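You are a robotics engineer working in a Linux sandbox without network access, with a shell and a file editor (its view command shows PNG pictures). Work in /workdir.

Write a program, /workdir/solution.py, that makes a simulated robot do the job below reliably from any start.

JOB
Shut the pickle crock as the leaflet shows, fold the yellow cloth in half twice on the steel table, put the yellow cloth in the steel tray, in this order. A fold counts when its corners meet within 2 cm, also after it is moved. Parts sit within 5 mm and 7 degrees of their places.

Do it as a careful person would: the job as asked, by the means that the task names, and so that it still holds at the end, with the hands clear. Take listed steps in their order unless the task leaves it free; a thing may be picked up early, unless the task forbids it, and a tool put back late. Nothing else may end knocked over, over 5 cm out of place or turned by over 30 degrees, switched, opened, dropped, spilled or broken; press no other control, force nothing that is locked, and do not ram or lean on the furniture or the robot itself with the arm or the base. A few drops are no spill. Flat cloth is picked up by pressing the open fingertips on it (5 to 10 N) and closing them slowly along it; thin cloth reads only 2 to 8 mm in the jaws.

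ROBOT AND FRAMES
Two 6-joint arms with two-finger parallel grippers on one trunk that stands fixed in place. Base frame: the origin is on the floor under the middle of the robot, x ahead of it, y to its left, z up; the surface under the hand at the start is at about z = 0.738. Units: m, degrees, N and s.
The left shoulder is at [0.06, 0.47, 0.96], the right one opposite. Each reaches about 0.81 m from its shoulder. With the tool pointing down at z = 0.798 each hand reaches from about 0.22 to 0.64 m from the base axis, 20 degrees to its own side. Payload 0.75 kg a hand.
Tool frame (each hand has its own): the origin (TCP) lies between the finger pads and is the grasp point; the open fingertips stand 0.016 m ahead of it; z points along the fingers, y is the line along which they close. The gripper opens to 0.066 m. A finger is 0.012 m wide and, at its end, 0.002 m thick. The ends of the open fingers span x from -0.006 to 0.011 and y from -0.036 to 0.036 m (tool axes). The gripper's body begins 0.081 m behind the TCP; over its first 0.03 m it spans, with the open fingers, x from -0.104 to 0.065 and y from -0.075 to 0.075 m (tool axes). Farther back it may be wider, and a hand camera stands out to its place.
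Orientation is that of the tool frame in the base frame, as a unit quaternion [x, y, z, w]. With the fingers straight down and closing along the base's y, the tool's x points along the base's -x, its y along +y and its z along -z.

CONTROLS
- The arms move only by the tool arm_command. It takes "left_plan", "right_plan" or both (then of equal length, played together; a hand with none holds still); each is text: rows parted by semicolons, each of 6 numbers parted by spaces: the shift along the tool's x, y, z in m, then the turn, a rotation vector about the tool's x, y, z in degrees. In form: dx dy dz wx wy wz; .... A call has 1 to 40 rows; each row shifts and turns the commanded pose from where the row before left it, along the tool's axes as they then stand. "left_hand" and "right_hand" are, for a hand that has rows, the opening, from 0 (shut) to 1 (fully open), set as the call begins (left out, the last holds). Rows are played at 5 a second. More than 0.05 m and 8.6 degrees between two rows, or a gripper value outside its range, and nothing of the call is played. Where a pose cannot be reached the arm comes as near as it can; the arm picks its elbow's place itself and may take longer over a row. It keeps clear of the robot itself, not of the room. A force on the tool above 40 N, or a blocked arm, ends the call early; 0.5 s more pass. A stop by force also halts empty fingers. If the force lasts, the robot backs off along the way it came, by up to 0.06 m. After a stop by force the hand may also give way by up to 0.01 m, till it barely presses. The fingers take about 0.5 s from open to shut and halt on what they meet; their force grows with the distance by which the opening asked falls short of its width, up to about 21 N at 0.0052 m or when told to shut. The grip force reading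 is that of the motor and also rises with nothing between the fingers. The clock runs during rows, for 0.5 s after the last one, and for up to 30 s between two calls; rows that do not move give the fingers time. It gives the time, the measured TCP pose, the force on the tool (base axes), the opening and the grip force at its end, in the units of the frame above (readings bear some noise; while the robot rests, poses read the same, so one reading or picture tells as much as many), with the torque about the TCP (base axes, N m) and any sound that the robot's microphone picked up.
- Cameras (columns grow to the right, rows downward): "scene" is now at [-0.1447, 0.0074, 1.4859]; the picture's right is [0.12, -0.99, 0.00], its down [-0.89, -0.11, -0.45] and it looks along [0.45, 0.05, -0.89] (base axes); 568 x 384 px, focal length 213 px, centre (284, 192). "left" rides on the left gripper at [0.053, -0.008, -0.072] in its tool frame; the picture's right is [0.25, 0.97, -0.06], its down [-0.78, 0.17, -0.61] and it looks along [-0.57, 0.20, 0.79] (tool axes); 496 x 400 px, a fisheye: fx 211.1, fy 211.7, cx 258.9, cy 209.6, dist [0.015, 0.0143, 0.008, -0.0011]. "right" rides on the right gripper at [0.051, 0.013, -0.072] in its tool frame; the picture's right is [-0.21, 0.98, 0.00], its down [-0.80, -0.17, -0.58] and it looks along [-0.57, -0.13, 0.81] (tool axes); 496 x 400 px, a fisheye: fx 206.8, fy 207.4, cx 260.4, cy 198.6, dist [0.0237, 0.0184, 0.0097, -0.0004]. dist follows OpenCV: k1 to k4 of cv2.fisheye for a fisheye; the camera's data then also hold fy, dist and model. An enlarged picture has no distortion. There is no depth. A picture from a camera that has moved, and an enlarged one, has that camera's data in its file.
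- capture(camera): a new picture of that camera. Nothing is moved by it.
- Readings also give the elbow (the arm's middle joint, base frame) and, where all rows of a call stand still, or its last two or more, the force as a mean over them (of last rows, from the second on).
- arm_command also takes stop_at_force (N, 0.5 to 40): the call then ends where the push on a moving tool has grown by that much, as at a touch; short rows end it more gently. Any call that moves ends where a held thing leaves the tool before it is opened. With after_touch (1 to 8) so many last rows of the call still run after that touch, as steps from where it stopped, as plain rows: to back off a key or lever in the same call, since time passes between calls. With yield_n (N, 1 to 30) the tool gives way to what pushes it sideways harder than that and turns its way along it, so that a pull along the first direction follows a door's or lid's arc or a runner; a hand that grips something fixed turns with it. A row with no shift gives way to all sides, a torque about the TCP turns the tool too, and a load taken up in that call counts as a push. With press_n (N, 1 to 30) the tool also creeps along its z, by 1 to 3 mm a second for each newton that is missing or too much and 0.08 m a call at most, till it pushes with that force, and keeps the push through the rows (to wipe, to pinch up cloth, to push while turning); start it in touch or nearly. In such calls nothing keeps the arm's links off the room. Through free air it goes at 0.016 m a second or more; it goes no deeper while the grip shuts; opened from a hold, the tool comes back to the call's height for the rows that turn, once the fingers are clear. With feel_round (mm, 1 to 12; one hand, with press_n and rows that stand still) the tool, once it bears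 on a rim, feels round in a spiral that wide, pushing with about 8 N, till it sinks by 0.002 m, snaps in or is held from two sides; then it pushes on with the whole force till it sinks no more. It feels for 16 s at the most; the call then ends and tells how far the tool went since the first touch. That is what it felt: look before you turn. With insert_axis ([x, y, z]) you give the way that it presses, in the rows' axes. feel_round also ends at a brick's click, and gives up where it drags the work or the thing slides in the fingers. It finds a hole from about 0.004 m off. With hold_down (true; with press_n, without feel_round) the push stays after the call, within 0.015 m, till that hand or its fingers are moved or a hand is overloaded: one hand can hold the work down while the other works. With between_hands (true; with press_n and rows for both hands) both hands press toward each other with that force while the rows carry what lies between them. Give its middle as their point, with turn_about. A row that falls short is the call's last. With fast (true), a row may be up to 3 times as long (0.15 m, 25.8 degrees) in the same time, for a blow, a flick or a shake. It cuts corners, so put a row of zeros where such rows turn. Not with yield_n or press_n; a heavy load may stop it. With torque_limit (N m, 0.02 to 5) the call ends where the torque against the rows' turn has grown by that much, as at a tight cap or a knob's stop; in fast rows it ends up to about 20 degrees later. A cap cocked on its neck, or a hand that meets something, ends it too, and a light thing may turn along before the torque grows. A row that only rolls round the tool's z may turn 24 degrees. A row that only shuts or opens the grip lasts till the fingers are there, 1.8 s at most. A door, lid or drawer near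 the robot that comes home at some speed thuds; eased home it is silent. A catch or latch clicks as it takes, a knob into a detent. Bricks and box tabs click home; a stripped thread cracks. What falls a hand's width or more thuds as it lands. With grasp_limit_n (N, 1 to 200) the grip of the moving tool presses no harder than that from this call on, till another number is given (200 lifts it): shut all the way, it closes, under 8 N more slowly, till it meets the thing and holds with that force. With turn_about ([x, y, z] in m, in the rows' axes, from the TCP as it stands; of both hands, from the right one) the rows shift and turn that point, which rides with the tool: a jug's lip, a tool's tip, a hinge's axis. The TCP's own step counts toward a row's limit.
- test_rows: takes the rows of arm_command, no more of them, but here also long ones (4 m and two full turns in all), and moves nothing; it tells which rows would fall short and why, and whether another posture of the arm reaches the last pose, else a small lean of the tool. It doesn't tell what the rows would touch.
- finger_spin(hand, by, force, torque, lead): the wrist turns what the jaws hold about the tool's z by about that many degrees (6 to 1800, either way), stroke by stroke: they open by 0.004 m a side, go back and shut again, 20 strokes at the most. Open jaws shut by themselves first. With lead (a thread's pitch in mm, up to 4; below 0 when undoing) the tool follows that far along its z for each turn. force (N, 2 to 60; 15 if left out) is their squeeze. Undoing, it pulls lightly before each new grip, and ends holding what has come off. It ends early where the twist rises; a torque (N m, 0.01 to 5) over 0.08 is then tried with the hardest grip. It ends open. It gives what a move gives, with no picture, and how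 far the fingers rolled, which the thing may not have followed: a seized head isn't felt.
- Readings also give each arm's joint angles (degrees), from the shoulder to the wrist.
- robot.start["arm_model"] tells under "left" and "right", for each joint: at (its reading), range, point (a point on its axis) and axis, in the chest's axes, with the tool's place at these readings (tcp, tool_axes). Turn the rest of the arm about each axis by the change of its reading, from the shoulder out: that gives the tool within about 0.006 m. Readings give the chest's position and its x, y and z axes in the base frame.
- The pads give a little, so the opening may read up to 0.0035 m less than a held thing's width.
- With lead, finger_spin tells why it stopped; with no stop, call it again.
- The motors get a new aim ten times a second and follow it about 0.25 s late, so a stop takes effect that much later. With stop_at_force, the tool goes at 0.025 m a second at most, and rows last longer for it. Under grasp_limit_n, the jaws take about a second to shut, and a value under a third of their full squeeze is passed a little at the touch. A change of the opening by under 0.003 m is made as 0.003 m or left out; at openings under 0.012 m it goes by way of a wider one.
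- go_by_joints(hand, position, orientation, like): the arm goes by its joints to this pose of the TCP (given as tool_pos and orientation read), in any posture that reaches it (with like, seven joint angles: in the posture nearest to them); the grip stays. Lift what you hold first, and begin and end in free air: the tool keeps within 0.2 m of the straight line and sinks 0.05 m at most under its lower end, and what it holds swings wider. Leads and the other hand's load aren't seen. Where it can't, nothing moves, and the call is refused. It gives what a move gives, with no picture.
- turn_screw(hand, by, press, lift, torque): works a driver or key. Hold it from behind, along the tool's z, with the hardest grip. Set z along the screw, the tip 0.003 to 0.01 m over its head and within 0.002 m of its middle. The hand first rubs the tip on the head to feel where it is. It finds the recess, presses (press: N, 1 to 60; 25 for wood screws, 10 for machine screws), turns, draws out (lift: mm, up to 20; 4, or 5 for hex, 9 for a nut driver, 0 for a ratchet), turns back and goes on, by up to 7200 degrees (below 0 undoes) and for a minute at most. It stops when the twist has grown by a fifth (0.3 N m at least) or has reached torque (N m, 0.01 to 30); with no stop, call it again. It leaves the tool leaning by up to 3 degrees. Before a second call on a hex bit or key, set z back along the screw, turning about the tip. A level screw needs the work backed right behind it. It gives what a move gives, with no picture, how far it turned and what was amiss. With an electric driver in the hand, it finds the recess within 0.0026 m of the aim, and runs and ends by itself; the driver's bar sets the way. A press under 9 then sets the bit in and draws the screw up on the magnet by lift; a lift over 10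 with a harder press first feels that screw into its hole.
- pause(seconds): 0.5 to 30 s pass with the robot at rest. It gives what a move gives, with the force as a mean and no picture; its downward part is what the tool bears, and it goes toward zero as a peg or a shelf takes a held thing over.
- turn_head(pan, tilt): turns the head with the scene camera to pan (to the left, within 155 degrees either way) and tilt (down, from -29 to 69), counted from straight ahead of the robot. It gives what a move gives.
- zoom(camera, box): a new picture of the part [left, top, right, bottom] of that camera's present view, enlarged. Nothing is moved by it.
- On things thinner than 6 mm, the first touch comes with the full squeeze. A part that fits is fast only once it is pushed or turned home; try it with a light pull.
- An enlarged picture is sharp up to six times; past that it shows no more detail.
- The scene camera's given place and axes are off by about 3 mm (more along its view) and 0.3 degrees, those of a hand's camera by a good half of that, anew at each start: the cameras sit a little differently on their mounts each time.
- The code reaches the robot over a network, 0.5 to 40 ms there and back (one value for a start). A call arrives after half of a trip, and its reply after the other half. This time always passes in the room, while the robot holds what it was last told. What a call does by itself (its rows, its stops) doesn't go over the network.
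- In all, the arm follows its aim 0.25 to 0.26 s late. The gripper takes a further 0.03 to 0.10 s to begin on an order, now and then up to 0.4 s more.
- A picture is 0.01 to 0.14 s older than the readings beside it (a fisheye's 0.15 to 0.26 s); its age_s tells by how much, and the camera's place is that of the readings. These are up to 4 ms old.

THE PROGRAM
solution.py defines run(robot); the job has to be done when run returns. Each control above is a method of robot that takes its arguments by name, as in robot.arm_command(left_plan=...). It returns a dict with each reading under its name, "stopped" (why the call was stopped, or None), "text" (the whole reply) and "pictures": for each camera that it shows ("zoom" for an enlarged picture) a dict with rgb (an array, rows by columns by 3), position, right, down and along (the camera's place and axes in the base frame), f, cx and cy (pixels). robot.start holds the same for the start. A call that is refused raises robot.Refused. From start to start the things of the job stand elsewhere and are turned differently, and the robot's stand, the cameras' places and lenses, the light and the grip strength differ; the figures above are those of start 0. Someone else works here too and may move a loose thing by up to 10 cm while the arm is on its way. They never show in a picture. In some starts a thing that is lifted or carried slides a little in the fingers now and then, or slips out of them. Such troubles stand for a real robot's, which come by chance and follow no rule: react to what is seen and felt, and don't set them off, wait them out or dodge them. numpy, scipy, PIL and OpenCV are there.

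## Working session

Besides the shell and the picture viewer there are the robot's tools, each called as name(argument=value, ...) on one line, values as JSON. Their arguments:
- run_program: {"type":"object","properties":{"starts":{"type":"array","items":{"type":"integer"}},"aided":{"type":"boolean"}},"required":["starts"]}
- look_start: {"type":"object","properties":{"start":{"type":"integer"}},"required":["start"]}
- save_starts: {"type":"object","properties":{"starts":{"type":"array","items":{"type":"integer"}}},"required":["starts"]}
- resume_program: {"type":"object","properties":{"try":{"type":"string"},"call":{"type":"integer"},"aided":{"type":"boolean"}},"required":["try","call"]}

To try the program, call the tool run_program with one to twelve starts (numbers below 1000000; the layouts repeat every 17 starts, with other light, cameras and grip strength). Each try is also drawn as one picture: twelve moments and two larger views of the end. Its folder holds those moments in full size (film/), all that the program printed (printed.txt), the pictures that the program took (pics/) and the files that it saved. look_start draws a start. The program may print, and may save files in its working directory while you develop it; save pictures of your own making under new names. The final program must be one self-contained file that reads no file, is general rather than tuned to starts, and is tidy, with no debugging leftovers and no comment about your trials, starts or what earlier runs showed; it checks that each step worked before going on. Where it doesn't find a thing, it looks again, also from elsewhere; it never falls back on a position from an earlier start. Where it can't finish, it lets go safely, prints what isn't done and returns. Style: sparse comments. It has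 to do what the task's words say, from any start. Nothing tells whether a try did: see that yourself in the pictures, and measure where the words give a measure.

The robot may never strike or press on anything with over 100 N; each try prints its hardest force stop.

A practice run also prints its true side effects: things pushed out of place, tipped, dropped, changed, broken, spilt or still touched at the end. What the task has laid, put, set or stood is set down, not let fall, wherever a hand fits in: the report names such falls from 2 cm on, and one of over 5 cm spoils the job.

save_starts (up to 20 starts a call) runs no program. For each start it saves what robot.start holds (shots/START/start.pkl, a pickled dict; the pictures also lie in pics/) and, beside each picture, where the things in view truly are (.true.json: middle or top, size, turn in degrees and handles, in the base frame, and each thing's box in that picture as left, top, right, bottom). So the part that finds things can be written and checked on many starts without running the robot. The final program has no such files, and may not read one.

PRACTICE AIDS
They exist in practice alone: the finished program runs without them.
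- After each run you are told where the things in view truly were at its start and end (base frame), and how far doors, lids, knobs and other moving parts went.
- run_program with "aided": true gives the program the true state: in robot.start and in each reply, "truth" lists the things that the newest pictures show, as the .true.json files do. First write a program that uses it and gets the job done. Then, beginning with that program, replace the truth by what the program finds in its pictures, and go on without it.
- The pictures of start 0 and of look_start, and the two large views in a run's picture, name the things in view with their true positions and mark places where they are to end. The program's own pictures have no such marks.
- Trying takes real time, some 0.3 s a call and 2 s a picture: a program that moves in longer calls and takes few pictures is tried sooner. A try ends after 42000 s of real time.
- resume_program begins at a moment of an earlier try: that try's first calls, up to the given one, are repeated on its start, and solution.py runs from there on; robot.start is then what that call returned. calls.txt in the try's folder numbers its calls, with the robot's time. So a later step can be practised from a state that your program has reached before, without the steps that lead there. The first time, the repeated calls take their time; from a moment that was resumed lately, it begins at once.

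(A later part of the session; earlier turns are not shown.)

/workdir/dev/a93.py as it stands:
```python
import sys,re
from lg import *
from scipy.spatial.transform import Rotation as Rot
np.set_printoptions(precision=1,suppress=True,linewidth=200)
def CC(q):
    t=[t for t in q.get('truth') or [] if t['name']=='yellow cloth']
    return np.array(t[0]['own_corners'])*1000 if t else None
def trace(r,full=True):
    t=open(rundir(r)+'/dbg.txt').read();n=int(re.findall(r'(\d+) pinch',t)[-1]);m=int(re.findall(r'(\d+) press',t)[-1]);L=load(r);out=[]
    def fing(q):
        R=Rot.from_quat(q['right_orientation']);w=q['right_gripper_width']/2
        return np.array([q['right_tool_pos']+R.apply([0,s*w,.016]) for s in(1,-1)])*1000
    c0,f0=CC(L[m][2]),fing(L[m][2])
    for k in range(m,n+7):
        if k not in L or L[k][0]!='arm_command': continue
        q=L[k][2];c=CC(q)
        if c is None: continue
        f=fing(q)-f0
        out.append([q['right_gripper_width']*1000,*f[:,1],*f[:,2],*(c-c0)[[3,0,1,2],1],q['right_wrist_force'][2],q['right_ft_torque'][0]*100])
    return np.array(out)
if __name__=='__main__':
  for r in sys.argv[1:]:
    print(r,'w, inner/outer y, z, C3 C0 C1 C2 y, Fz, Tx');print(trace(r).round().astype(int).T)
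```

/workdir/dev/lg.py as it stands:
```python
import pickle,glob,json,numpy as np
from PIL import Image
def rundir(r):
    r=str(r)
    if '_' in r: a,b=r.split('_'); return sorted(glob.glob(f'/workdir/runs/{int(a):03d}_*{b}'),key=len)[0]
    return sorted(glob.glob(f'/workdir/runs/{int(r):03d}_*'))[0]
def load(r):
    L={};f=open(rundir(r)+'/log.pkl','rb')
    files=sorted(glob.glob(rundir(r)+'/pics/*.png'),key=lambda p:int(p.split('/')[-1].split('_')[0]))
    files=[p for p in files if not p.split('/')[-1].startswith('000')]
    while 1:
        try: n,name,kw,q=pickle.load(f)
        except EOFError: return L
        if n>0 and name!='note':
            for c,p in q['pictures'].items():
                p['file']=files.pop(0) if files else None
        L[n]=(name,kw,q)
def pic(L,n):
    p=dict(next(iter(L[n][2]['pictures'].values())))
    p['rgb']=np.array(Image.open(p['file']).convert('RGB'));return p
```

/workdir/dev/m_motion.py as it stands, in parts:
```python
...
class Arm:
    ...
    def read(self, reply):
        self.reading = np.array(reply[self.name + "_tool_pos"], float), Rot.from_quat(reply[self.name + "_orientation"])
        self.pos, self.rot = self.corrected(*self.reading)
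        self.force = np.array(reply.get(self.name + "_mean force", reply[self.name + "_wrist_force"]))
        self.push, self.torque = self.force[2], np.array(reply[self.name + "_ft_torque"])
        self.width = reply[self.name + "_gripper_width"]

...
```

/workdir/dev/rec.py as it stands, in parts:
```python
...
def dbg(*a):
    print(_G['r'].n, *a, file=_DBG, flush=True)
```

```bash
cd /workdir/dev; cat a92.py; echo ------; cat a98.py; echo ------; cat x.py; echo -----; cat t36.py; cat d4
```

```text
import sys,glob,re,numpy as np
np.set_printoptions(precision=1,suppress=True,linewidth=200)
D={t:[] for t in('iron','FOLD2','slid','TRAY')}
for r in sys.argv[1:]:
  for d in sorted(glob.glob(f'/workdir/runs/{r}_start*')):
    t=re.sub(r'\[ +','[',open(d+'/dbg.txt').read())
    if not all(k in t for k in D): continue
    Cs=[]
    for tag in D:
        k=[np.array(v.split(),float) for v in re.findall(r'\[(.*?)\]',re.findall(tag+'(.*)',t)[-1])]
        if len(k[0])==3: break
        C=np.zeros((4,3));C[3,:2],C[2,:2],C[1,:2],C[:,2]=k[:4];Cs.append(C)
    else:
        for tag,C in zip(D,Cs): D[tag].append(C)
mx=lambda A:np.linalg.norm(A[:,:,None]-A[:,None],axis=-1).max((1,2))
ok=mx(np.array(D['TRAY']))<28
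for tag,A in D.items():
    A=np.array(A);G=A[ok];print(tag,len(A),(mx(A)<=20).sum(),(mx(A[...,:2])<=20).sum(),*[f'C{i} {(G[:,i]-G[:,0]).mean(0)}+-{(G[:,i]-G[:,0]).std(0)}' for i in(3,1,2)])
------
from a94 import *
from a93 import trace
from scipy.spatial.transform import Rotation as Rot
def tf(r):
    f=f'/tmp/tr_{r}.pkl'
    if os.path.exists(f): return pickle.load(open(f,'rb'))
    A=trace(r);S=stages(r);t=re.sub(r'\[ +','[',open(rundir(r)+'/dbg.txt').read());p=re.findall(r'press (\d+) z(-?\d+) r(-?\d+)',t)[-1];lag=np.array(re.findall(r'lag \[(.*?)\]',t)[-1].split(),float)
    d=S['TRAY']-S['slid'];e=A[13]
    F=dict(w=e[0],inner=e[1],outer=e[2],slip=e[6]-e[1],zi=e[3],zo=e[4],Fz=A[2:13,9].mean(),Tx=A[3:11,10].mean(),z=int(p[1]),roll=int(p[2]),lagz=lag[2],X=S['slid'][0,0],pre21=(S['slid'][2]-S['slid'][1])[1],pre10=(S['slid'][1]-S['slid'][0])[1],pre30=(S['slid'][3]-S['slid'][0])[1],_p21=e[8]-e[7],_d21=(d[2]-d[1])[1],_d10=(d[1]-d[0])[1],_d30=(d[3]-d[0])[1],_d23=(d[2]-d[3])[1])
    pickle.dump(F,open(f,'wb'));return F
R=[d.split('/')[-1] for r in sys.argv[1:] for d in sorted(glob.glob(f'/workdir/runs/{r}_start*'))]
R=[r for r in R if len(stages(r))==9 and 'lag' in open(rundir(r)+'/dbg.txt').read()];D=[tf(r) for r in R];T={k:np.array([d[k] for d in D]) for k in D[0]}
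K=[k for k in T if k[0]!='_'];print(len(D),*[f'{k} {T[k].mean():.1f}+-{T[k].std():.1f};' for k in T])
for y in T:
    if y[0]=='_': print(y,*[f'{k}:{c:.2f}' for k in K if abs(c:=np.corrcoef(T[y],T[k])[0,1])>.22])
------

import traceback
class X:
    def __init__(s,robot):
        _G['x']=s;s.r=_Rec(robot)
        if robot.start['clock']>5:
            import pickle,base64;q=s.r.start
            s.sid,(V,cal),aims,q['arm_model'],T=pickle.loads(base64.b64decode(_STATES))[q['clock']]
            s.r.T={t['name']:t for t in T}
            q['pictures']={c:s.r.capture(camera=c)['pictures'][c] for c in ('scene',)+HANDS};s.B=Bench(s.r);vars(s.B).update(V)
            for a,c,(p,R) in zip(s.B.body.arms,cal,aims): a.calibration=c;a.trim();a.aim=p,Rot.from_quat(R)
        else: s.sid=_sid(robot);s.B=Bench(s.r);s.B.survey()
        s.var=s.sid//17;s.b=s.B.body;s.z=s.B.table;s.c=Cloth(s.B)
        s.off=s.B.board-s.r.T['crock work board']['centre']-[0,0,.004]
    def corners(s): return np.array(s.r.T['yellow cloth']['own_corners'])+s.off
    def look(s):
        s.B.eyes.zoom(np.array(s.r.T['yellow cloth']['centre'])+[0,0,.02],.3);return s.corners()
    def miss(s,tag,pairs,*a):
        C=s.corners();dbg(tag,*[((C[i]-C[j])[:2]*1000).round().astype(int) for i,j in pairs],(C[:,2]*1000-s.z*1000).astype(int),s.r.T['yellow cloth']['lies_open'],'max',I(length(level(C-C[:,None])).max()),I(length(C-C[:,None]).max()),*a)
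def spy_miss(tag,*a): _G['x'].miss(tag,[(3,0),(2,0),(1,0)],*a)
def spy(tag,*a):
    x=_G['x'];W=np.array([q.width*1000 for q in x.b.arms]);C=x.look()
    if tag=='corners': dbg(tag,*[I(c-C[np.argmin(length(C-c)+3*(C[:,2]-x.z))])[:2] for c in a[0]])
    else: dbg(tag,I(C[0]-[0,0,x.z]),*I(C[[3,2,1]]-level(C[0])-[0,0,x.z]),*a)
def run(robot):
    try: main(X(robot))
    except Exception as e: dbg(" < ".join(f"{f.name}:{f.lineno}" for f in traceback.extract_tb(e.__traceback__)[::-1]),repr(e)[:150])
def I(v): return (np.array(v)*1000).round().astype(int)

def _true(name,near):
    x=_G['x'];c=[t for t in x.r.last.get('truth') or [] if t['name']==name] or [x.r.T[name]]
    return min(c,key=lambda t:length(t['centre']+x.off-near))
def spy_thing(tag,th,share,*a):
    t=_true(th.shape.name,th.foot);dbg(tag,th.shape.name[-4:],I(th.at(th.shape.height/2)-t['centre']-_G['x'].off),'tilt',np.degrees(th.axis[:2]),t['tilt'],round(share,2),*a)
def spy_grasp(th,e): dbg('grasp',I(e))
def spy_over(h,e):
    x=_G['x'];a=x.b.left;x.B.eyes.capture('left');t=_true(h.shape.name,a.pos);c=_true('pickle crock',a.pos)
    dbg('over',I(e),'true',I(np.subtract(t['centre'],c['centre'])-[0,0,.0495+h.shape.height/2]),t['tilt'])

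def spy2(tag,*a):
    x=_G['x'];C=x.look();l,r=x.b.arms;u=unit(level(r.rot.apply([0,1,0])));u*=np.sign(u[0]);A=np.array([u,np.cross(UP,u),UP]).T;T=tips_of(l)
    if tag in('lifted','drawn'): dbg(tag,'sp',I(length(T-tips_of(r))),*I((C[[2,1]]-T)@A),np.array([l.width,r.width])*1000)
    else: o=at_height(C[0],x.z);dbg(tag,round(np.degrees(heading(u))),'T',I((T-o)@A),*I((C[[3,2,1]]-o)@A),*a)
    return length(C[2]-C[1])<.022 and C[2,2]-x.z>.02
-----
def main(x):
    k=Crock(x.B);k.shut();dbg('CROCK',x.r.last['clock'] if 'clock' in x.r.last else 0)
    c=x.c
    persist(c.fold,12);spy_miss('FOLD2')
    t=x.r.T['cloth tray']['top'];c.put_in_tray();T=x.r.T
    spy_miss('TRAY',I(np.subtract(T['yellow cloth']['centre'],T['cloth tray']['top']))[:2],I(length(np.subtract(t,T['cloth tray']['top']))))
#!/usr/bin/env python
import sys,re,glob
for d in sorted(glob.glob(f'/workdir/runs/{sys.argv[1]}_*'),key=lambda d:int(d.split('start')[-1])):
    out=[];seen=0;s=int(d.split('start')[-1])
    for l in open(d+'/dbg.txt'):
        n,tag,*r=re.sub(r'\[ +','[',l).replace(' ]',']').split();r=' '.join(r);k=re.findall(r'\[.*?\]',r)
        if tag=='CROCK': out=[];continue
        if tag in('trim','flap'): seen=1
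        if tag=='pinch' and seen==1: out.append(k[0])
        if tag=='jam': out.append('J'+r)
        if tag=='flap': out.append('flap')
        if tag=='over' and 'true' not in r: out.append('T'+k[0]);seen=2
        if tag in('FOLD2','TRAY'): out.append(f'|{n} '+' '.join(k[:3])+' z'+k[3].split()[2]+' ='+r.split('max')[1].split()[1]);seen=0
        if tag=='SETBACK' or '<' in r: out.append('!'+r[-45:])
    print(s,'L%d'%(s%17),*out)
```

```bash
cd /workdir/dev; cat m_motion.py m_main.py
```

```text
"""Shuts the pickle crock, folds the yellow cloth twice and lays it in the steel tray."""
from dataclasses import dataclass
from functools import cached_property
from itertools import cycle, product

import cv2
import numpy as np
from scipy import ndimage as ndi
from scipy.optimize import least_squares
from scipy.spatial.transform import Rotation as Rot

UP = np.array([0.0, 0.0, 1.0])
DOWN = Rot.from_quat([0, 1, 0, 0])
HANDS = ("left", "right")

# Arm and gripper (m)
UPPER_ARM, FOREARM, HAND_LENGTH = 0.30588, 0.3, 0.19975
TIP = 0.016
FULL_OPENING = 0.066
JOINT_STIFFNESS, JOINT_PLAY = 320, 0.005
HAND_BOXES = (((-0.024, 0.024), 0.045, (-0.081, -0.035)), ((-0.036, 0.036), 0.075, (-0.105, -0.081)),
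              ((-0.036, 0.036), 0.036, (-0.235, -0.105)), ((0.045, 0.068), 0.022, (-0.095, -0.06)),
              ((-0.117, -0.07), 0.024, (-0.135, -0.085)))
HAND_POINTS = np.array([point for x, y, z in HAND_BOXES
                        for point in product(np.linspace(*x, 4), np.linspace(-y, y, 9), np.linspace(*z, 4))]
                       + list(product((-0.006, 0.011), (-0.036, 0.036), (-0.01, TIP))))


class Setback(Exception):
    """A step did not work out."""


def persist(step, tries):
    for _ in range(tries - 1):
        try:
            return step()
        except Setback as setback:
            dbg('SETBACK', setback)
            print(f"Trying again: {setback}")
    return step()


# ---------------------------------------------------------------- geometry

def length(v):
    return np.linalg.norm(v, axis=-1)


def unit(v):
    return v / np.maximum(length(v), 1e-12)[..., None]


def level(v):
    return v * np.array([1.0, 1.0, 0.0])


def at_height(p, z):
    return np.array([p[0], p[1], z])


def heading(v):
    return np.arctan2(v[1], v[0])


def direction(angle):
    return np.array([np.cos(angle), np.sin(angle), 0.0])


def wrap(angle, period=2 * np.pi):
    return (angle + period / 2) % period - period / 2


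def attitude(yaw, lean=0.0):
    """Fingers down, closing across the heading `yaw`, their tips swung along it by `lean`."""
    return Rot.from_euler("ZY", [yaw, -lean]) * DOWN


def swing(start, end):
    """The least turn that takes one unit vector to another."""
    return Rot.from_rotvec(unit(np.cross(start, end)) * np.arccos(np.clip(start @ end, -1, 1)))


def grid(centre, yaw, half_x, half_y, cell):
    a, b = np.meshgrid(np.arange(-half_x, half_x, cell), np.arange(-half_y, half_y, cell), indexing="ij")
    return centre + a[..., None] * direction(yaw) + b[..., None] * direction(yaw + np.pi / 2)


def box_corners(centre, yaw, size):
    return np.array([centre + direction(yaw) * size[0] * a / 2 + direction(yaw + np.pi / 2) * size[1] * b / 2
                     for a, b in ((-1, -1), (1, -1), (1, 1), (-1, 1))])


def outside(points, centre, yaw, size):
    """How far these points lie outside a rectangle."""
    return (abs((points - centre) @ Rot.from_euler("z", yaw).as_matrix()) - np.divide(size, 2))[..., :2].max(-1)


# ---------------------------------------------------------------- motion

class Arm:
    """One arm. `pos` and `rot` are its calibrated pose; `reading` and `aim` are in the motors' terms."""

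    def __init__(self, name, start):
        self.name = name
        self.side = 1 if name == "left" else -1
        self.shoulder = np.add(start["chest position"], start["arm_model"][name]["point"][1])
        self.errors = self.calibration = np.zeros(17)
        self.lead = np.zeros(3)
        self.read(start)
        self.aim = self.reading

    def read(self, reply):
        self.reading = np.array(reply[self.name + "_tool_pos"], float), Rot.from_quat(reply[self.name + "_orientation"])
        self.pos, self.rot = self.corrected(*self.reading)
        self.force = np.array(reply.get(self.name + "_mean force", reply[self.name + "_wrist_force"]))
        self.push, self.torque = self.force[2], np.array(reply[self.name + "_ft_torque"])
        self.width = reply[self.name + "_gripper_width"]

    def links(self, pos, rot):
        wrist = pos - HAND_LENGTH * rot.apply(UP)
        out = wrist - self.shoulder
        span = min(length(out), UPPER_ARM + FOREARM - 1e-6)
        slope = np.arccos(unit(out)[2]) - np.arccos((UPPER_ARM ** 2 + span ** 2 - FOREARM ** 2) / (2 * UPPER_ARM * span))
        return self.shoulder + UPPER_ARM * (np.sin(slope) * unit(level(out)) + np.cos(slope) * UP), wrist

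    def error_basis(self, pos, rot):
        """How joint offsets, sag, and shifts of tool and base move the tool: one twist a column."""
        elbow, wrist = self.links(pos, rot)
        axes = rot.as_matrix().T
        across, fore = unit(np.cross(UP, wrist - self.shoulder)), unit(wrist - elbow)
        hinges = [(UP, self.shoulder), (across, self.shoulder), (across, elbow), (fore, wrist),
                  (unit(np.cross(fore, axes[2])), wrist), *((axis, pos) for axis in axes)]
        turns = [np.r_[np.cross(axis, pos - point), axis] for axis, point in hinges]
        ahead = np.cross(across, UP)
        sags = [turns[1] * (unit(elbow - self.shoulder) @ ahead - 0.5), turns[2] * (fore @ ahead - 1),
                turns[4] * (axes[2] @ ahead)]
        return np.transpose(turns + sags + [np.r_[axis, 0, 0, 0] for axis in (*axes, *np.eye(3))])

    def likely_errors(self):
        """Maps unit normals to the arm's own errors, which mostly cancel at the fingertips."""
        spread = np.r_[0.025, 0.015, 0.02, 0.04, 0.035, 0.003, 0.003, 0.05, [0.005] * 3, [0.0015] * 3]
        shift = self.error_basis(np.array([0.42, 0.22 * self.side, 0.88]), attitude(-0.3 * self.side))[:3, :14] / 0.002
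        return np.linalg.cholesky(np.linalg.inv(np.diag(spread ** -2) + shift.T @ shift))

    def trim(self, shift=(0, 0, 0)):
        """Adds a shift that holds for the work at hand to the calibration."""
        self.errors = self.calibration + np.r_[np.zeros(14), shift]
        self.pos, self.rot = self.corrected(*self.reading)

    def corrected(self, pos, rot):
        twist = self.error_basis(pos, rot) @ self.errors
        return pos + twist[:3], Rot.from_rotvec(twist[3:]) * rot

    def uncorrected(self, pos, rot):
        raw = pos, rot
        for _ in range(3):
            twist = self.error_basis(*raw) @ self.errors
            raw = pos - twist[:3], Rot.from_rotvec(-twist[3:]) * rot
        return raw

    def reaches(self, pos, rot, spare=0.012):
        pos, rot = self.uncorrected(pos, rot)
        pos = pos + spare * unit(level(pos - self.shoulder))
        elbow, wrist = self.links(pos, rot)
        return (length(wrist - self.shoulder) < UPPER_ARM + FOREARM and elbow[2] > self.shoulder[2] + 0.05
                and length(level(wrist - self.shoulder)) > 0.22 and -0.53 < unit(wrist - elbow) @ rot.apply(UP) < 0.95)

    def within_reach(self, pos, rot):
        nearer = (pos - back * direction(self.bearing(pos)) for back in np.arange(0, 0.3, 0.004))
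        return next((p for p in nearer if self.reaches(p, rot)), pos)

    def bearing(self, pos):
        return heading(pos - self.shoulder)


class Body:
    """Moves the arms through poses given in the base frame."""

    RUN_UP = ((-0.008, 0.025), (-0.008, 0.025), (-0.003, 0.025), (0.0015, 0.02), (0.0015, 0.012), (0, 0.005), (0, 0))

    def __init__(self, robot):
        self.robot = robot
        self.arms = self.left, self.right = [Arm(name, robot.start) for name in HANDS]

    def send(self, rows, still=False, **options):
        """Plays up to 40 commanded poses an arm."""
        for arm, poses in rows.items():
            steps = []
            for pos, rot in poses:
                back = arm.aim[1].inv()
                steps.append([*back.apply(pos - arm.aim[0]), *(back * rot).as_rotvec(degrees=True)])
                arm.aim = pos, rot
            options[arm.name + "_plan"] = ";".join(" ".join(f"{v:.6f}" for v in step) for step in steps)
        reply = self.robot.arm_command(**options)
        for arm in self.arms:
            arm.read(reply)
        short = [arm for arm in rows if f"{arm.name} hand out of reach" in reply["text"]]
        failed = reply["stopped"] or short and not still
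        for arm in rows if failed else short:
            arm.aim, arm.lead = arm.reading, np.zeros(3)
        if failed and not still:
            raise Setback(reply["stopped"] or "a pose is out of reach")

    def play(self, paths, speed=0.18, rest=0, opening=None, **options):
        """Takes each arm's aim through its list of poses; the lists are equally long and run in step."""
        step = speed / 5
        turn = min(0.14, 5 * step)
        rows = {arm: [arm.aim] for arm in paths}
        for goals in zip(*paths.values()):
            legs = []
            for arm, (pos, rot) in zip(paths, goals):
                here, held = rows[arm][-1]
                legs.append((arm, here, held, pos - here, (held.inv() * rot).as_rotvec()))
            count = int(np.ceil(max(max(length(d) / step, length(w) / turn, 1) for *_, d, w in legs)))
            for arm, here, held, d, w in legs:
                rows[arm] += [(here + d * k, held * Rot.from_rotvec(w * k)) for k in np.arange(1, count + 1) / count]
        rows = {arm: poses[1:] + poses[-1:] * rest for arm, poses in rows.items()}
        if opening is not None:
            options.update({arm.name + "_hand": opening / FULL_OPENING for arm in paths})
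        for first in range(0, max(map(len, rows.values())), 40):
            self.send({arm: poses[first:first + 40] for arm, poses in rows.items()}, **options)

    def move(self, paths, speed=0.18, rest=0, **options):
        self.play({arm: [(pos + arm.lead, rot) for pos, rot in (arm.uncorrected(*pose) for pose in poses)]
                   for arm, poses in paths.items()}, speed, rest, **options)

    def drag(self, paths):
        """Moves on with the present lead over the true pose, and so with the present push."""
        self.play({arm: [(pos + arm.aim[0] - arm.reading[0], arm.aim[1] * arm.reading[1].inv() * rot)
                         for pos, rot in (arm.uncorrected(*pose) for pose in poses)] for arm, poses in paths.items()}, 0.05, 2)

    def shift(self, offsets, speed=0.05, rest=0):
        self.play({arm: [(arm.aim[0] + offset, arm.aim[1])] for arm, offset in offsets.items()}, speed, rest)

    def grip(self, arms, opening, rows=3):
        self.play({arm: [arm.aim] for arm in arms}, rest=rows - 1, opening=opening, still=True)

    def stroke(self, aims, openings, shifts, rest=0):
        """Works the jaws step by step, while the hands shift along from aims that press them down."""
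        for opening, shift in zip(openings, shifts):
            self.play({arm: [(pos + shift, rot)] for arm, (pos, rot) in aims.items()}, rest=rest, opening=opening, still=True)

    def ease_up(self, arms):
        self.send({arm: [(arm.reading[0] + up * UP, arm.aim[1]) for up in (0, 0.006, 0.012, 0.015, 0.015)] for arm in arms},
                  still=True)

    def settle(self, goals, within=0.0015, tries=5):
        """Comes down onto the goals by the same short run-up until the joints' friction is made up for."""
        for _ in range(tries):
            aside = {arm: direction(arm.bearing(pos) + np.pi / 2) for arm, (pos, _) in goals.items()}
            self.move({arm: [(pos + y * aside[arm] + z * UP, rot) for y, z in self.RUN_UP]
                       for arm, (pos, rot) in goals.items()}, speed=0.12, rest=2)
            misses = {arm: pos - arm.pos for arm, (pos, _) in goals.items()}
            goals = {arm: goal for arm, goal in goals.items() if length(misses[arm] * [1, 1, 0.2]) > within}
            if not goals:
                return
            for arm in goals:
                arm.lead = np.clip(arm.lead + 0.8 * misses[arm], -0.015, 0.015)


# ---------------------------------------------------------------- the job

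def run(robot):
    troubles = Setback, robot.Refused
    undone = ["shut the pickle crock", "fold the yellow cloth", "put the yellow cloth in the steel tray"]
    bench = Bench(robot)
    tidying = [bench.park]
    try:
        bench.survey()
        crock, cloth = Crock(bench), Cloth(bench)
        for step, tries, let_go in ((crock.shut, 1, crock.empty_hand), (cloth.fold, 12, cloth.set_down),
                                    (cloth.put_in_tray, 3, cloth.set_down)):
            tidying = [let_go, bench.park]
            persist(step, tries)
            undone.pop(0)
    except troubles as trouble:
        print(f"Stopped: {trouble}. Not done: {', '.join(undone)}.")
        for step in tidying:
            try:
                step()
            except troubles as trouble:
                print(f"The hands may not be clear: {trouble}.")
```

```bash
cd /workdir/dev; python a92.py 096 106 112 117; python a98.py 089 096 106 112 117; cat a94.py a93.py; ./d4 117; ./d4 112
```

```text
iron 46 31 34 C3 [ 1.8 -5.  -1.5]+-[1.2 2.6 0.7] C1 [4.3 3.1 7.9]+-[6.1 4.3 3.2] C2 [-4.2 -2.9  9.7]+-[8.4 6.4 3.9]
FOLD2 46 33 36 C3 [ 1.9 -5.1 -1.5]+-[1.2 2.4 0.7] C1 [4.7 3.7 6.3]+-[6.  3.9 2.3] C2 [-2.1 -1.3  8.7]+-[7.1 5.8 3. ]
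slid 46 31 36 C3 [-0.8 -3.6 -3.9]+-[8.2 4.4 8. ] C1 [4.8 3.1 6.3]+-[5.9 3.9 2.3] C2 [-2.2 -1.4  8.6]+-[6.4 6.  2.8]
TRAY 46 31 36 C3 [ 0.1 -1.  -1.8]+-[2.9 2.4 0.5] C1 [4.2 1.  6.8]+-[6.4 4.1 2.8] C2 [-2.6 -4.9  9.3]+-[6.4 7.3 3.3]
58 w 6.4+-1.8; inner -26.9+-2.2; outer 31.5+-2.0; slip 7.7+-4.4; zi -0.3+-1.0; zo 2.5+-0.9; Fz 11.7+-2.0; Tx 23.1+-5.0; z -3.6+-1.6; roll -1.6+-0.6; lagz -4.2+-4.4; X 563.0+-68.6; pre21 -2.9+-6.5; pre10 2.2+-6.4; pre30 -3.6+-3.7; _p21 -0.8+-2.6; _d21 -2.1+-4.5; _d10 -2.7+-3.3; _d30 3.5+-5.3; _d23 -8.2+-8.0;
_p21 w:0.29 outer:-0.23 slip:-0.44
_d21 Fz:-0.24 Tx:-0.33 roll:0.22
_d10 pre10:-0.47 pre30:0.25
_d30 outer:-0.28 slip:-0.28 zi:-0.24 zo:0.25 X:0.32 pre30:-0.47
_d23 outer:0.25 roll:0.26 lagz:0.24 X:-0.23 pre30:0.43
import sys,re,os
from lg import *
from a93 import CC
# corner offsets by stage; pairs expressed as (toward own end, toward open edge)
def stages(r):
    f=f'/tmp/stg_{r}.pkl'
    if os.path.exists(f): return pickle.load(open(f,'rb'))
    t=open(rundir(r)+'/dbg.txt').read();L=load(r);S={}
    def at(n):
        while CC(L[n][2]) is None: n-=1
        return CC(L[n][2])
    st=re.findall(r'(\d+) state .* 1\n',t)
    if st: S['f1'],S['turn']=at(int(st[0])),at(int(st[-1]))
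    for tag in('lifted','swept','iron','FOLD2','slid','grasp','TRAY'):
        m=re.findall(r'(\d+) '+tag,t)
        if m: S[tag]=at(int(m[-1]))
    pickle.dump(S,open(f,'wb'));return S
def pairs(tag,C):
    a,b=C[3]-C[0],C[2]-C[1]
    if tag=='f1': return np.r_[a[1],-a[0],-b[1],-b[0]]
    if tag in('turn','lifted'): return np.r_[a[:2],-b[0],b[1]]
    return np.r_[a[:2],b[:2]]
if __name__=='__main__':
    R=[d.split('/')[-1] for r in sys.argv[1:] for d in sorted(glob.glob(f'/workdir/runs/{r}_start*'))]
    R=[r for r in R if int(r.split('start')[1])%17 not in(1,2)]
    S=[s for s in map(stages,R) if len(s)==9];print(len(S))
    for tag in S[0]:
        A=np.array([np.r_[pairs(tag,s[tag]),(s[tag][1]-s[tag][0])[:2]] for s in S]);print(f'{tag:7}',np.median(A,0),np.diff(np.percentile(A,[10,90],axis=0),axis=0)[0]/2.56)
    Y=np.array([[pairs(tag,s[tag])[3] for tag in s] for s in S]);print(np.corrcoef(Y.T).round(1)[[0,1,5,8]])
import sys,re
from lg import *
from scipy.spatial.transform import Rotation as Rot
np.set_printoptions(precision=1,suppress=True,linewidth=200)
def CC(q):
    t=[t for t in q.get('truth') or [] if t['name']=='yellow cloth']
    return np.array(t[0]['own_corners'])*1000 if t else None
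def trace(r,full=True):
    t=open(rundir(r)+'/dbg.txt').read();n=int(re.findall(r'(\d+) pinch',t)[-1]);m=int(re.findall(r'(\d+) press',t)[-1]);L=load(r);out=[]
    def fing(q):
        R=Rot.from_quat(q['right_orientation']);w=q['right_gripper_width']/2
        return np.array([q['right_tool_pos']+R.apply([0,s*w,.016]) for s in(1,-1)])*1000
    c0,f0=CC(L[m][2]),fing(L[m][2])
    for k in range(m,n+7):
        if k not in L or L[k][0]!='arm_command': continue
        q=L[k][2];c=CC(q)
        if c is None: continue
        f=fing(q)-f0
        out.append([q['right_gripper_width']*1000,*f[:,1],*f[:,2],*(c-c0)[[3,0,1,2],1],q['right_wrist_force'][2],q['right_ft_torque'][0]*100])
    return np.array(out)
if __name__=='__main__':
  for r in sys.argv[1:]:
    print(r,'w, inner/outer y, z, C3 C0 C1 C2 y, Fz, Tx');print(trace(r).round().astype(int).T)
119 L0 J11.2 J11.8 [3.2 4.6] T[-37 -11 19] |373 [2 -2] [-8 2] [-1 3] z10 =14 [4.6] |446 [1 -1] [-9 -4] [-2 0] z15 =14
120 L1 flap [2.4] !the fingers have taken both layers flap [2.2] !the fingers have taken both layers flap [2.6] !the fingers have taken both layers flap [2.4] !the fingers have taken both layers flap [1.3] [2. 2.] [2.4 5.1] T[-32 -18 19] |411 [8 -5] [9 -1] [16 -33] z8 =37 [4.4] |458 [7 -3] [0 -3] [17 -30] z14 =35
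121 L2 flap [0.] !the fingers have missed the cloth flap [1.8] !l; the commanded pose is now the measured one [2.2 2.] [3.1 2.9] T[-49 -12 17] |361 [-1 -2] [2 -7] [27 3] z12 =30 [3.3] |424 [0 0] [11 -10] [27 -2] z17 =28
126 L7 J9.9 J11.2 [3.7 11.9] T[-42 -15 21] |317 [3 -5] [-1 -2] [4 1] z9 =9 [4.4] |377 [3 -2] [-3 -6] [4 -1] z13 =11
127 L8 [4.5 4.3] T[-30 -20 19] |295 [1 -4] [-2 3] [8 4] z11 =14 [5.] |363 [1 -3] [-2 2] [5 1] z15 =12
128 L9 [4.3 6.] T[-37 -17 20] !something is in the hand's way |302 [1 -3] [-21 4] [-1 5] z19 =29 [4.8] |362 [1 -1] [-10 -11] [4 0] z22 =23
129 L10 [4.7 8.6] T[-37 -21 17] |302 [1 -4] [-5 9] [-2 9] z12 =18 [5.] |354 [2 -1] [-6 2] [-4 3] z17 =15
130 L11 J9.9 [4.8 4.4] T[-35 -23 19] |421 [2 -3] [3 -4] [6 0] z9 =9 [5.1] |478 [0 0] [0 -4] [5 -2] z12 =8
131 L12 [3.1 11.3] T[-34 -17 18] |353 [2 -6] [-8 0] [1 11] z9 =20 [6.2] |426 [0 -4] [-8 -3] [3 5] z14 =15
132 L13 J6.0 J6.0 J6.6 [5. 2.3] T[-28 -30 26] |321 [-2 -3] [19 5] [24 11] z14 =31 [6.4] |392 [-2 0] [23 -9] [28 -2] z17 =31
133 L14 [2.5 4.] T[-34 -27 17] |293 [3 -6] [13 -5] [23 4] z16 =24 [5.8] |350 [1 -3] [18 -15] [25 -1] z23 =28
134 L15 [4. 5.4] T[-43 -16 19] |292 [0 -7] [-7 10] [-3 8] z11 =21 [6.8] |351 [0 -4] [-10 7] [-6 5] z16 =18
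102 L0 [3.8 10.3] T[-37 -20 20] |302 [1 -3] [4 -5] [6 2] z13 =13 [3.8] |362 [1 -2] [2 -13] [6 -2] z20 =19
112 L10 [3.1 6.1] T[-35 -21 20] |281 [0 -5] [0 -4] [13 3] z11 =17 [4.3] |340 [1 0] [6 -24] [13 2] z14 =27
113 L11 [2.4 4.] T[-34 -17 18] |317 [3 -5] [-20 -10] [4 5] z6 =29 [6.4] |397 [2 -3] [-10 -7] [6 0] z11 =18
114 L12 J6.6 J10.3 [3.3 4.4] T[-30 -24 19] |335 [2 -6] [2 -9] [10 2] z8 =14 [6.6] |395 [1 0] [-4 -10] [9 -4] z12 =15
115 L13 [4.2 3.6] T[-41 -28 21] |299 [1 -3] [-2 -5] [6 -1] z15 =14 [6.] |375 [-1 -1] [-6 -5] [3 0] z19 =15
116 L14 [4.2 4.6] T[-35 -18 21] |290 [2 -5] [6 -1] [12 1] z7 =12 [6.8] |349 [1 -1] [5 -6] [13 1] z12 =13
117 L15 [4.5 5.6] T[-37 -27 19] |312 [1 -5] [-4 -8] [0 1] z18 =18 [7.8] |386 [1 -2] [-1 -18] [0 -2] z23 =24
118 L16 [4.3 4.] T[-34 -24 18] |346 [3 -4] [3 -4] [8 0] z9 =9 [4.] |409 [1 -2] [0 -9] [7 -1] z12 =11
122 L3 [3.2 4.1] T[-42 -16 18] |271 [1 -5] [6 -1] [13 3] z12 =16 ! < run:1491 Setback('a pose is out of reach')
123 L4 [3.2 4.] T[-34 -23 24] |330 [3 -1] [13 -7] [19 2] z9 =19 [4.6] |399 [4 12] [13 -20] [18 -7] z13 =34
124 L5 J6.5 J7.1 [1.9 4.4] !the lower layer is not in the fingers J8.7 J9.9 J10.4 J10.9 J11.1 [11.1 3.7] T[-41 -29 18] |415 [1 0] [-17 -4] [-5 -1] z12 =21 [7.1] |483 [1 0] [-17 2] [-6 1] z18 =22
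125 L6 [3.9 4.8] T[-38 -13 20] |314 [-1 -6] [-7 8] [0 4] z7 =16 [4.8] |383 [-7 8] [-6 1] [-2 5] z13 =11
```

```bash
cd /workdir/dev; cat > a102.py <<'E'
import sys,glob,re,numpy as np
rows=[]
for r in sys.argv[1:]:
  for d in sorted(glob.glob(f'/workdir/runs/{r}_start*')):
    t=re.sub(r'\[ +','[',open(d+'/dbg.txt').read())
    def g(tag,k=-1):
        m=[l for l in re.findall(r'\d+ '+tag+' (.*)',t) if 'true' not in l]
        return [np.array(v.split(),float) for v in re.findall(r'\[(.*?)\]',m[k])] if m else None
    L,O,S,F=g('lifted'),g('over'),g('swept'),g('FOLD2')
    if not(L and O and S and F): continue
    s=int(d.split('start')[-1])
    rows.append((L[2][0],f"{r}_{s}{'*' if s%17 in(1,2) else ' '} w{L[2]} j{t.count(' jam ')} lift C2{L[0].astype(int)} C1{L[1].astype(int)} | over T{int(O[0][0])} C2{(O[2]-O[0]).astype(int)} C1{(O[3]-O[0]).astype(int)} | end C2{F[1].astype(int)} C1{F[2].astype(int)} d{int(F[2][0]-O[0][0])}"))
for _,l in sorted(rows): print(re.sub(r' +',' ',re.sub(r'\[ +','[',l)))
E
python a102.py 089 096 106 112 117
```

```text
106_38 w[2.2 4.4] j0 lift C2[-2 7 3] C1[-8 15 7] | over T-37 C2[-1 11 2] C1[-9 18 6] | end C2[-8 8] C1[5 8] d42
112_113 w[2.4 4. ] j0 lift C2[1 10 -1] C1[-6 15 5] | over T-34 C2[-4 12 -1] C1[-12 17 4] | end C2[-20 -10] C1[4 5] d38
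117_120* w[2.4 5.1] j0 lift C2[1 13 1] C1[-7 -22 14] | over T-32 C2[-5 14 2] C1[-13 -21 17] | end C2[9 -1] C1[16 -33] d48
117_133 w[2.5 4. ] j0 lift C2[-3 7 -1] C1[-6 13 4] | over T-34 C2[-5 16 0] C1[-11 22 5] | end C2[13 -5] C1[23 4] d57
089_4 w[2.9 3.9] j0 lift C2[-2 17 -2] C1[2 15 30] | over T-37 C2[-8 17 -2] C1[-7 16 30] | end C2[-5 8] C1[3 3] d40
106_33 w[3. 4.] j0 lift C2[-1 11 -3] C1[-5 16 2] | over T-35 C2[-2 14 -3] C1[-5 19 1] | end C2[9 -11] C1[14 2] d49
096_16 w[3.1 3.9] j0 lift C2[-1 12 -3] C1[-4 16 3] | over T-43 C2[-1 16 -2] C1[-4 20 3] | end C2[-4 -1] C1[4 2] d47
096_26 w[3.1 3.4] j0 lift C2[-7 5 7] C1[-8 7 15] | over T-35 C2[1 9 6] C1[-1 11 14] | end C2[15 -10] C1[19 4] d54
106_31 w[3.1 3.2] j0 lift C2[-2 14 0] C1[-9 15 6] | over T-40 C2[-3 21 2] C1[-10 23 7] | end C2[-1 -11] C1[6 -2] d46
112_112 w[3.1 4.3] j0 lift C2[-3 10 0] C1[-13 14 4] | over T-35 C2[-1 12 0] C1[-10 18 4] | end C2[0 -4] C1[13 3] d48
117_121* w[3.1 2.9] j0 lift C2[-6 -1 7] C1[-8 12 -1] | over T-49 C2[-3 4 7] C1[-3 17 -1] | end C2[2 -7] C1[27 3] d76
117_131 w[3.1 11.3] j0 lift C2[1 7 -2] C1[-8 13 4] | over T-34 C2[-7 12 -3] C1[-15 18 2] | end C2[-8 0] C1[1 11] d35
089_11 w[3.2 9.8] j0 lift C2[4 11 3] C1[-3 18 2] | over T-44 C2[-1 11 3] C1[-8 17 1] | end C2[-1 -2] C1[7 1] d51
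089_7 w[3.2 4.8] j0 lift C2[0 16 0] C1[4 10 33] | over T-44 C2[-1 19 -3] C1[-2 13 31] | end C2[-1 13] C1[8 2] d52
096_17 w[3.2 9. ] j0 lift C2[1 10 1] C1[-6 14 7] | over T-45 C2[0 12 0] C1[-8 16 5] | end C2[5 0] C1[12 3] d57
106_29 w[3.2 6.4] j0 lift C2[-3 11 2] C1[-10 12 8] | over T-40 C2[-10 14 2] C1[-18 16 6] | end C2[-16 12] C1[-1 8] d39
106_32 w[3.2 9.3] j0 lift C2[-2 12 11] C1[-11 16 6] | over T-36 C2[-4 16 11] C1[-13 20 5] | end C2[-2 0] C1[5 4] d41
106_37 w[3.2 4.6] j0 lift C2[1 12 -7] C1[3 3 15] | over T-43 C2[-4 15 -8] C1[-3 6 14] | end C2[0 0] C1[6 3] d49
112_122 w[3.2 4.1] j0 lift C2[-1 10 3] C1[-10 14 5] | over T-42 C2[-3 15 3] C1[-12 19 4] | end C2[6 -1] C1[13 3] d55
112_123 w[3.2 4. ] j0 lift C2[1 13 7] C1[1 5 18] | over T-34 C2[1 18 8] C1[0 9 19] | end C2[13 -7] C1[19 2] d53
117_119 w[3.2 4.6] j2 lift C2[-2 13 3] C1[-3 14 0] | over T-37 C2[-7 14 1] C1[-8 14 -1] | end C2[-8 2] C1[-1 3] d36
096_15 w[3.3 4.2] j0 lift C2[-1 6 10] C1[-3 17 10] | over T-44 C2[-4 10 11] C1[-5 21 10] | end C2[-9 -3] C1[5 1] d49
096_27 w[3.3 4.3] j0 lift C2[-4 14 2] C1[-4 7 16] | over T-40 C2[-2 19 3] C1[-3 12 17] | end C2[0 -3] C1[10 2] d50
112_114 w[3.3 4.4] j2 lift C2[0 7 5] C1[0 15 0] | over T-30 C2[-4 12 4] C1[-5 20 -2] | end C2[2 -9] C1[10 2] d40
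096_20 w[3.4 5.3] j0 lift C2[0 7 11] C1[-9 14 6] | over T-36 C2[-2 10 11] C1[-12 17 5] | end C2[1 -1] C1[6 6] d42
096_25 w[3.4 11.2] j0 lift C2[-1 12 5] C1[-5 17 3] | over T-38 C2[-3 15 6] C1[-6 20 3] | end C2[6 1] C1[13 6] d51
106_30 w[3.4 4.2] j0 lift C2[1 6 9] C1[-2 16 1] | over T-44 C2[-1 12 10] C1[-3 21 2] | end C2[-3 0] C1[7 2] d51
089_9 w[3.5 3.5] j0 lift C2[0 15 -3] C1[-1 17 5] | over T-40 C2[0 19 -4] C1[-2 23 4] | end C2[-3 -1] C1[5 6] d45
096_28 w[3.5 4.6] j0 lift C2[0 15 -4] C1[-4 17 7] | over T-42 C2[-4 17 -4] C1[-9 19 6] | end C2[-6 0] C1[-3 2] d39
089_6 w[3.7 4.4] j0 lift C2[-2 19 -2] C1[-3 19 19] | over T-42 C2[-2 21 -3] C1[-5 20 18] | end C2[-7 10] C1[3 8] d45
117_126 w[3.7 11.9] j2 lift C2[1 9 0] C1[1 6 5] | over T-42 C2[-2 11 -2] C1[-2 9 3] | end C2[-1 -2] C1[4 1] d46
089_3 w[3.8 3.5] j0 lift C2[4 23 -7] C1[-3 25 -3] | over T-45 C2[-3 25 -6] C1[-12 26 -3] | end C2[-13 13] C1[0 14] d45
096_23 w[3.8 3.4] j0 lift C2[-7 14 -3] C1[-14 21 7] | over T-38 C2[-6 13 -3] C1[-15 21 5] | end C2[-1 3] C1[-5 13] d33
112_102 w[3.8 10.3] j0 lift C2[0 15 2] C1[-10 17 3] | over T-37 C2[-3 16 0] C1[-12 19 1] | end C2[4 -5] C1[6 2] d43
112_125 w[3.9 4.8] j0 lift C2[-1 16 -3] C1[0 7 5] | over T-38 C2[-7 17 -4] C1[-7 9 4] | end C2[-7 8] C1[0 4] d38
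117_134 w[4. 5.4] j0 lift C2[-8 14 -4] C1[-7 16 2] | over T-43 C2[-11 17 -5] C1[-11 19 1] | end C2[-7 10] C1[-3 8] d40
089_5 w[4.2 4.6] j0 lift C2[-11 14 -4] C1[-10 15 4] | over T-41 C2[-14 13 -6] C1[-14 15 2] | end C2[-14 -1] C1[-2 2] d39
089_8 w[4.2 4.1] j0 lift C2[-2 17 -4] C1[-5 19 3] | over T-41 C2[-8 22 -4] C1[-10 23 2] | end C2[-7 -2] C1[0 2] d41
096_22 w[4.2 3.4] j0 lift C2[-4 13 -5] C1[-11 15 2] | over T-36 C2[-4 14 -5] C1[-12 15 0] | end C2[-2 -1] C1[29 3] d65
112_115 w[4.2 3.6] j0 lift C2[-1 16 -3] C1[-8 15 6] | over T-41 C2[-3 21 -2] C1[-11 20 6] | end C2[-2 -5] C1[6 -1] d47
112_116 w[4.2 4.6] j0 lift C2[-3 14 -1] C1[-9 13 7] | over T-35 C2[-3 18 -1] C1[-10 16 7] | end C2[6 -1] C1[12 1] d47
089_12 w[4.3 4.1] j0 lift C2[0 8 7] C1[-7 18 1] | over T-48 C2[-8 15 5] C1[-14 24 -3] | end C2[-8 2] C1[5 4] d53
106_26 w[4.3 3.4] j2 lift C2[-2 3 -2] C1[-3 13 -2] | over T-38 C2[0 9 -2] C1[0 19 -2] | end C2[6 -5] C1[8 3] d46
112_118 w[4.3 4. ] j0 lift C2[-2 14 -5] C1[-5 16 3] | over T-34 C2[-4 20 -4] C1[-8 21 3] | end C2[3 -4] C1[8 0] d42
117_128 w[4.3 6. ] j0 lift C2[-12 11 -6] C1[-10 19 4] | over T-37 C2[-7 16 -8] C1[-10 21 3] | end C2[-21 4] C1[-1 5] d36
096_21 w[4.4 5.1] j0 lift C2[-6 21 -4] C1[-10 17 6] | over T-34 C2[-12 19 -5] C1[-16 15 5] | end C2[-3 5] C1[7 2] d41
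106_21 w[4.4 4.4] j1 lift C2[0 3 1] C1[1 9 2] | over T-31 C2[-5 3 0] C1[-6 9 1] | end C2[11 -11] C1[37 -2] d68
106_34 w[4.4 4. ] j0 lift C2[0 12 -2] C1[-8 13 7] | over T-45 C2[-2 15 -3] C1[-11 17 6] | end C2[-2 -4] C1[3 2] d48
112_117 w[4.5 5.6] j0 lift C2[-2 11 -5] C1[-10 13 1] | over T-37 C2[-7 16 -6] C1[-15 19 -1] | end C2[-4 -8] C1[0 1] d37
117_127 w[4.5 4.3] j0 lift C2[-3 13 -5] C1[-4 18 6] | over T-30 C2[-9 20 -5] C1[-11 24 6] | end C2[-2 3] C1[8 4] d38
089_10 w[4.6 4.2] j0 lift C2[-4 15 -2] C1[-10 17 7] | over T-47 C2[-4 18 -2] C1[-11 21 7] | end C2[-12 1] C1[-5 5] d42
096_24 w[4.6 4.2] j0 lift C2[3 10 13] C1[-7 14 9] | over T-39 C2[0 10 12] C1[-10 15 6] | end C2[8 -3] C1[9 6] d48
106_22 w[4.6 4.6] j4 lift C2[0 3 -1] C1[0 11 1] | over T-41 C2[-2 6 -1] C1[-3 14 1] | end C2[-6 -7] C1[-1 -3] d40
106_23 w[4.6 11. ] j0 lift C2[-1 12 -2] C1[-9 15 4] | over T-43 C2[-6 15 -3] C1[-14 17 2] | end C2[-9 8] C1[-9 15] d34
089_14 w[4.7 6.5] j0 lift C2[-7 19 -3] C1[-14 21 6] | over T-35 C2[-11 26 -3] C1[-18 28 5] | end C2[-9 2] C1[-4 4] d31
117_129 w[4.7 8.6] j0 lift C2[-9 18 -4] C1[-11 16 0] | over T-37 C2[-11 23 -4] C1[-13 22 0] | end C2[-5 9] C1[-2 9] d35
117_130 w[4.8 4.4] j1 lift C2[-2 8 -4] C1[-2 13 -2] | over T-35 C2[-5 14 -5] C1[-6 19 -3] | end C2[3 -4] C1[6 0] d41
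117_132 w[5. 2.3] j3 lift C2[-3 10 -3] C1[-12 16 -1] | over T-28 C2[-4 15 -2] C1[-15 21 -1] | end C2[19 5] C1[24 11] d52
089_13 w[8.2 3.7] j0 lift C2[-14 5 4] C1[-17 18 12] | over T-44 C2[-2 9 4] C1[-3 17 14] | end C2[-16 -3] C1[0 6] d44
112_124 w[11.1 3.7] j7 lift C2[1 17 12] C1[-7 23 20] | over T-41 C2[0 12 14] C1[-9 20 18] | end C2[-17 -4] C1[-5 -1] d36
```

```bash
cd /workdir/dev; cat a101.py; python a101.py 117_121 106_21 096_22 117_133 112_122 096_17 117_127 117_129 117_128
```

```text
import sys,re
from lg import *
from a93 import CC,Rot
for r in sys.argv[1:]:
    r=r.replace('_','_start');t=re.sub(r'\[ +','[',open(rundir(r)+'/dbg.txt').read());L=load(r)
    n,o=re.findall(r'(\d+) over \S+ T \[(.*?)\]',t)[-1];n=int(n);T=np.array(o.split(),float);m=int(re.findall(r'(\d+) iron',t)[-1]) if 'iron' in t else n+9
    ks=[k for k in range(n-3,m) if L[k][0]=='arm_command']
    def tip(k,h='left'):
        q=L[k][2];return (q[h+'_tool_pos']+Rot.from_quat(q[h+'_orientation']).apply([0,0,.016]))*1000
    ks=ks[:8]+ks[-9:-8]+ks[-6:-5]+ks[-4:-3]+ks[-1:]
    P=np.array([tip(k)-tip(ks[0])+T for k in ks]);C=np.array([CC(L[k][2]) for k in ks]);C-=C[0,0];I=lambda v:' '.join('%d'%a for a in v.round())
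    print(r,n,*re.findall(r'lifted sp \d+(.*)',t)[-1:],'Px',I(P[:7,0]),'z',I(P[:7,2]),'\n  C1x',I(C[:,1,0]),'z',I(C[:8,1,2]),'| C2x',I(C[:,2,0]),'z',I(C[:8,2,2]),'| C0',I(C[[1,2,3,7,8,-1],0,0]))
117_start121 314  [-6 -1  7] [-8 12 -1] [3.1 2.9] Px -49 -35 -36 -28 -24 -16 -16 z 17 9 10 16 17 21 21 
  C1x -52 -49 -43 -25 -18 -6 -5 21 26 24 25 27 z 13 24 51 51 51 49 48 15 | C2x -50 -39 -32 -19 -15 -11 -12 -7 -2 3 0 -1 z 21 33 33 26 26 23 22 10 | C0 0 -1 -1 -1 3 0
106_start21 129  [0 3 1] [1 9 2] [4.4 4.4] Px -31 -22 -20 -13 -8 -2 -3 z 21 13 15 19 21 24 22 
  C1x -36 -31 -34 -34 -29 -27 -18 -7 38 36 36 37 z 20 10 8 7 8 12 15 23 | C2x -34 -33 -34 -32 -27 -22 -16 -9 6 4 12 12 z 19 5 6 6 6 9 12 18 | C0 1 1 1 1 2 1
096_start22 303  [-4 13 -5] [-11  15   2] [4.2 3.4] Px -36 -24 -23 -17 -11 -5 -6 z 19 9 12 17 19 22 21 
  C1x -47 -36 -38 -41 -39 -36 -37 -38 -31 22 21 21 z 17 5 11 10 12 16 13 11 | C2x -39 -29 -34 -34 -33 -31 -33 -33 -26 -6 -5 -6 z 12 4 8 9 9 12 9 8 | C0 1 -3 -3 -3 -2 -5
117_start133 242  [-3  7 -1] [-6 13  4] [2.5 4. ] Px -34 -21 -19 -13 -8 -1 -2 z 17 8 11 18 19 22 22 
  C1x -44 -38 -30 2 12 12 12 13 15 12 18 16 z 19 28 38 26 12 13 13 13 | C2x -38 -28 -23 -8 -2 -2 -2 -1 3 4 6 1 z 14 9 28 18 11 11 12 13 | C0 2 -3 -4 -4 0 -3
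112_start122 225  [-1 10  3] [-10  14   5] [3.2 4.1] Px -42 -29 -28 -22 -15 -11 -12 z 18 9 11 18 21 20 19 
  C1x -54 -44 -36 -5 9 9 9 9 12 16 22 22 z 17 12 39 23 13 13 13 13 | C2x -45 -38 -35 -7 -6 -6 -6 -6 -5 8 17 17 z 16 7 32 13 13 13 13 13 | C0 11 6 4 4 7 11
096_start17 287  [1 10  1] [-6 14  7] [3.2 9. ] Px -45 -34 -32 -25 -20 -14 -14 z 16 9 13 20 21 20 20 
  C1x -53 -48 -35 -5 7 7 6 7 9 9 12 12 z 9 20 36 15 7 7 7 7 | C2x -45 -44 -44 -26 -19 -16 -17 -10 -2 0 7 3 z 4 1 7 8 1 1 0 7 | C0 6 1 1 1 1 0
117_start127 250  [-3 13 -5] [-4 18  6] [4.5 4.3] Px -30 -18 -18 -10 -5 2 1 z 19 11 13 20 21 23 22 
  C1x -41 -35 -12 -3 -3 -3 -3 -3 1 0 5 6 z 20 15 19 13 13 13 13 13 | C2x -39 -33 -20 -20 -20 -20 -20 -20 -16 -16 -1 -3 z 9 1 18 17 17 17 17 17 | C0 1 -3 -4 -4 0 0
117_start129 256  [-9 18 -4] [-11  16   0] [4.7 8.6] Px -37 -23 -22 -15 -9 -5 -5 z 17 11 12 20 22 20 20 
  C1x -50 -40 -14 -10 -10 -10 -10 -10 -7 -11 -6 -7 z 15 13 21 16 16 16 16 16 | C2x -48 -40 -17 -21 -21 -21 -21 -21 -16 -20 -9 -10 z 11 7 20 20 20 20 20 20 | C0 3 -1 -4 -4 -2 -5
117_start128 281  [-12  11  -6] [-10  19   4] [4.3 6. ] Px -37 -31 -30 -25 -21 -17 -17 z 20 11 13 19 20 22 21 
  C1x -47 -42 -31 -5 -5 -5 -5 -5 -31 -5 -5 z 21 17 31 19 19 19 19 19 | C2x -44 -39 -33 -25 -25 -25 -25 -25 -33 -25 -25 z 10 7 18 17 17 17 17 17 | C0 4 0 -4 -4 0 -4
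```

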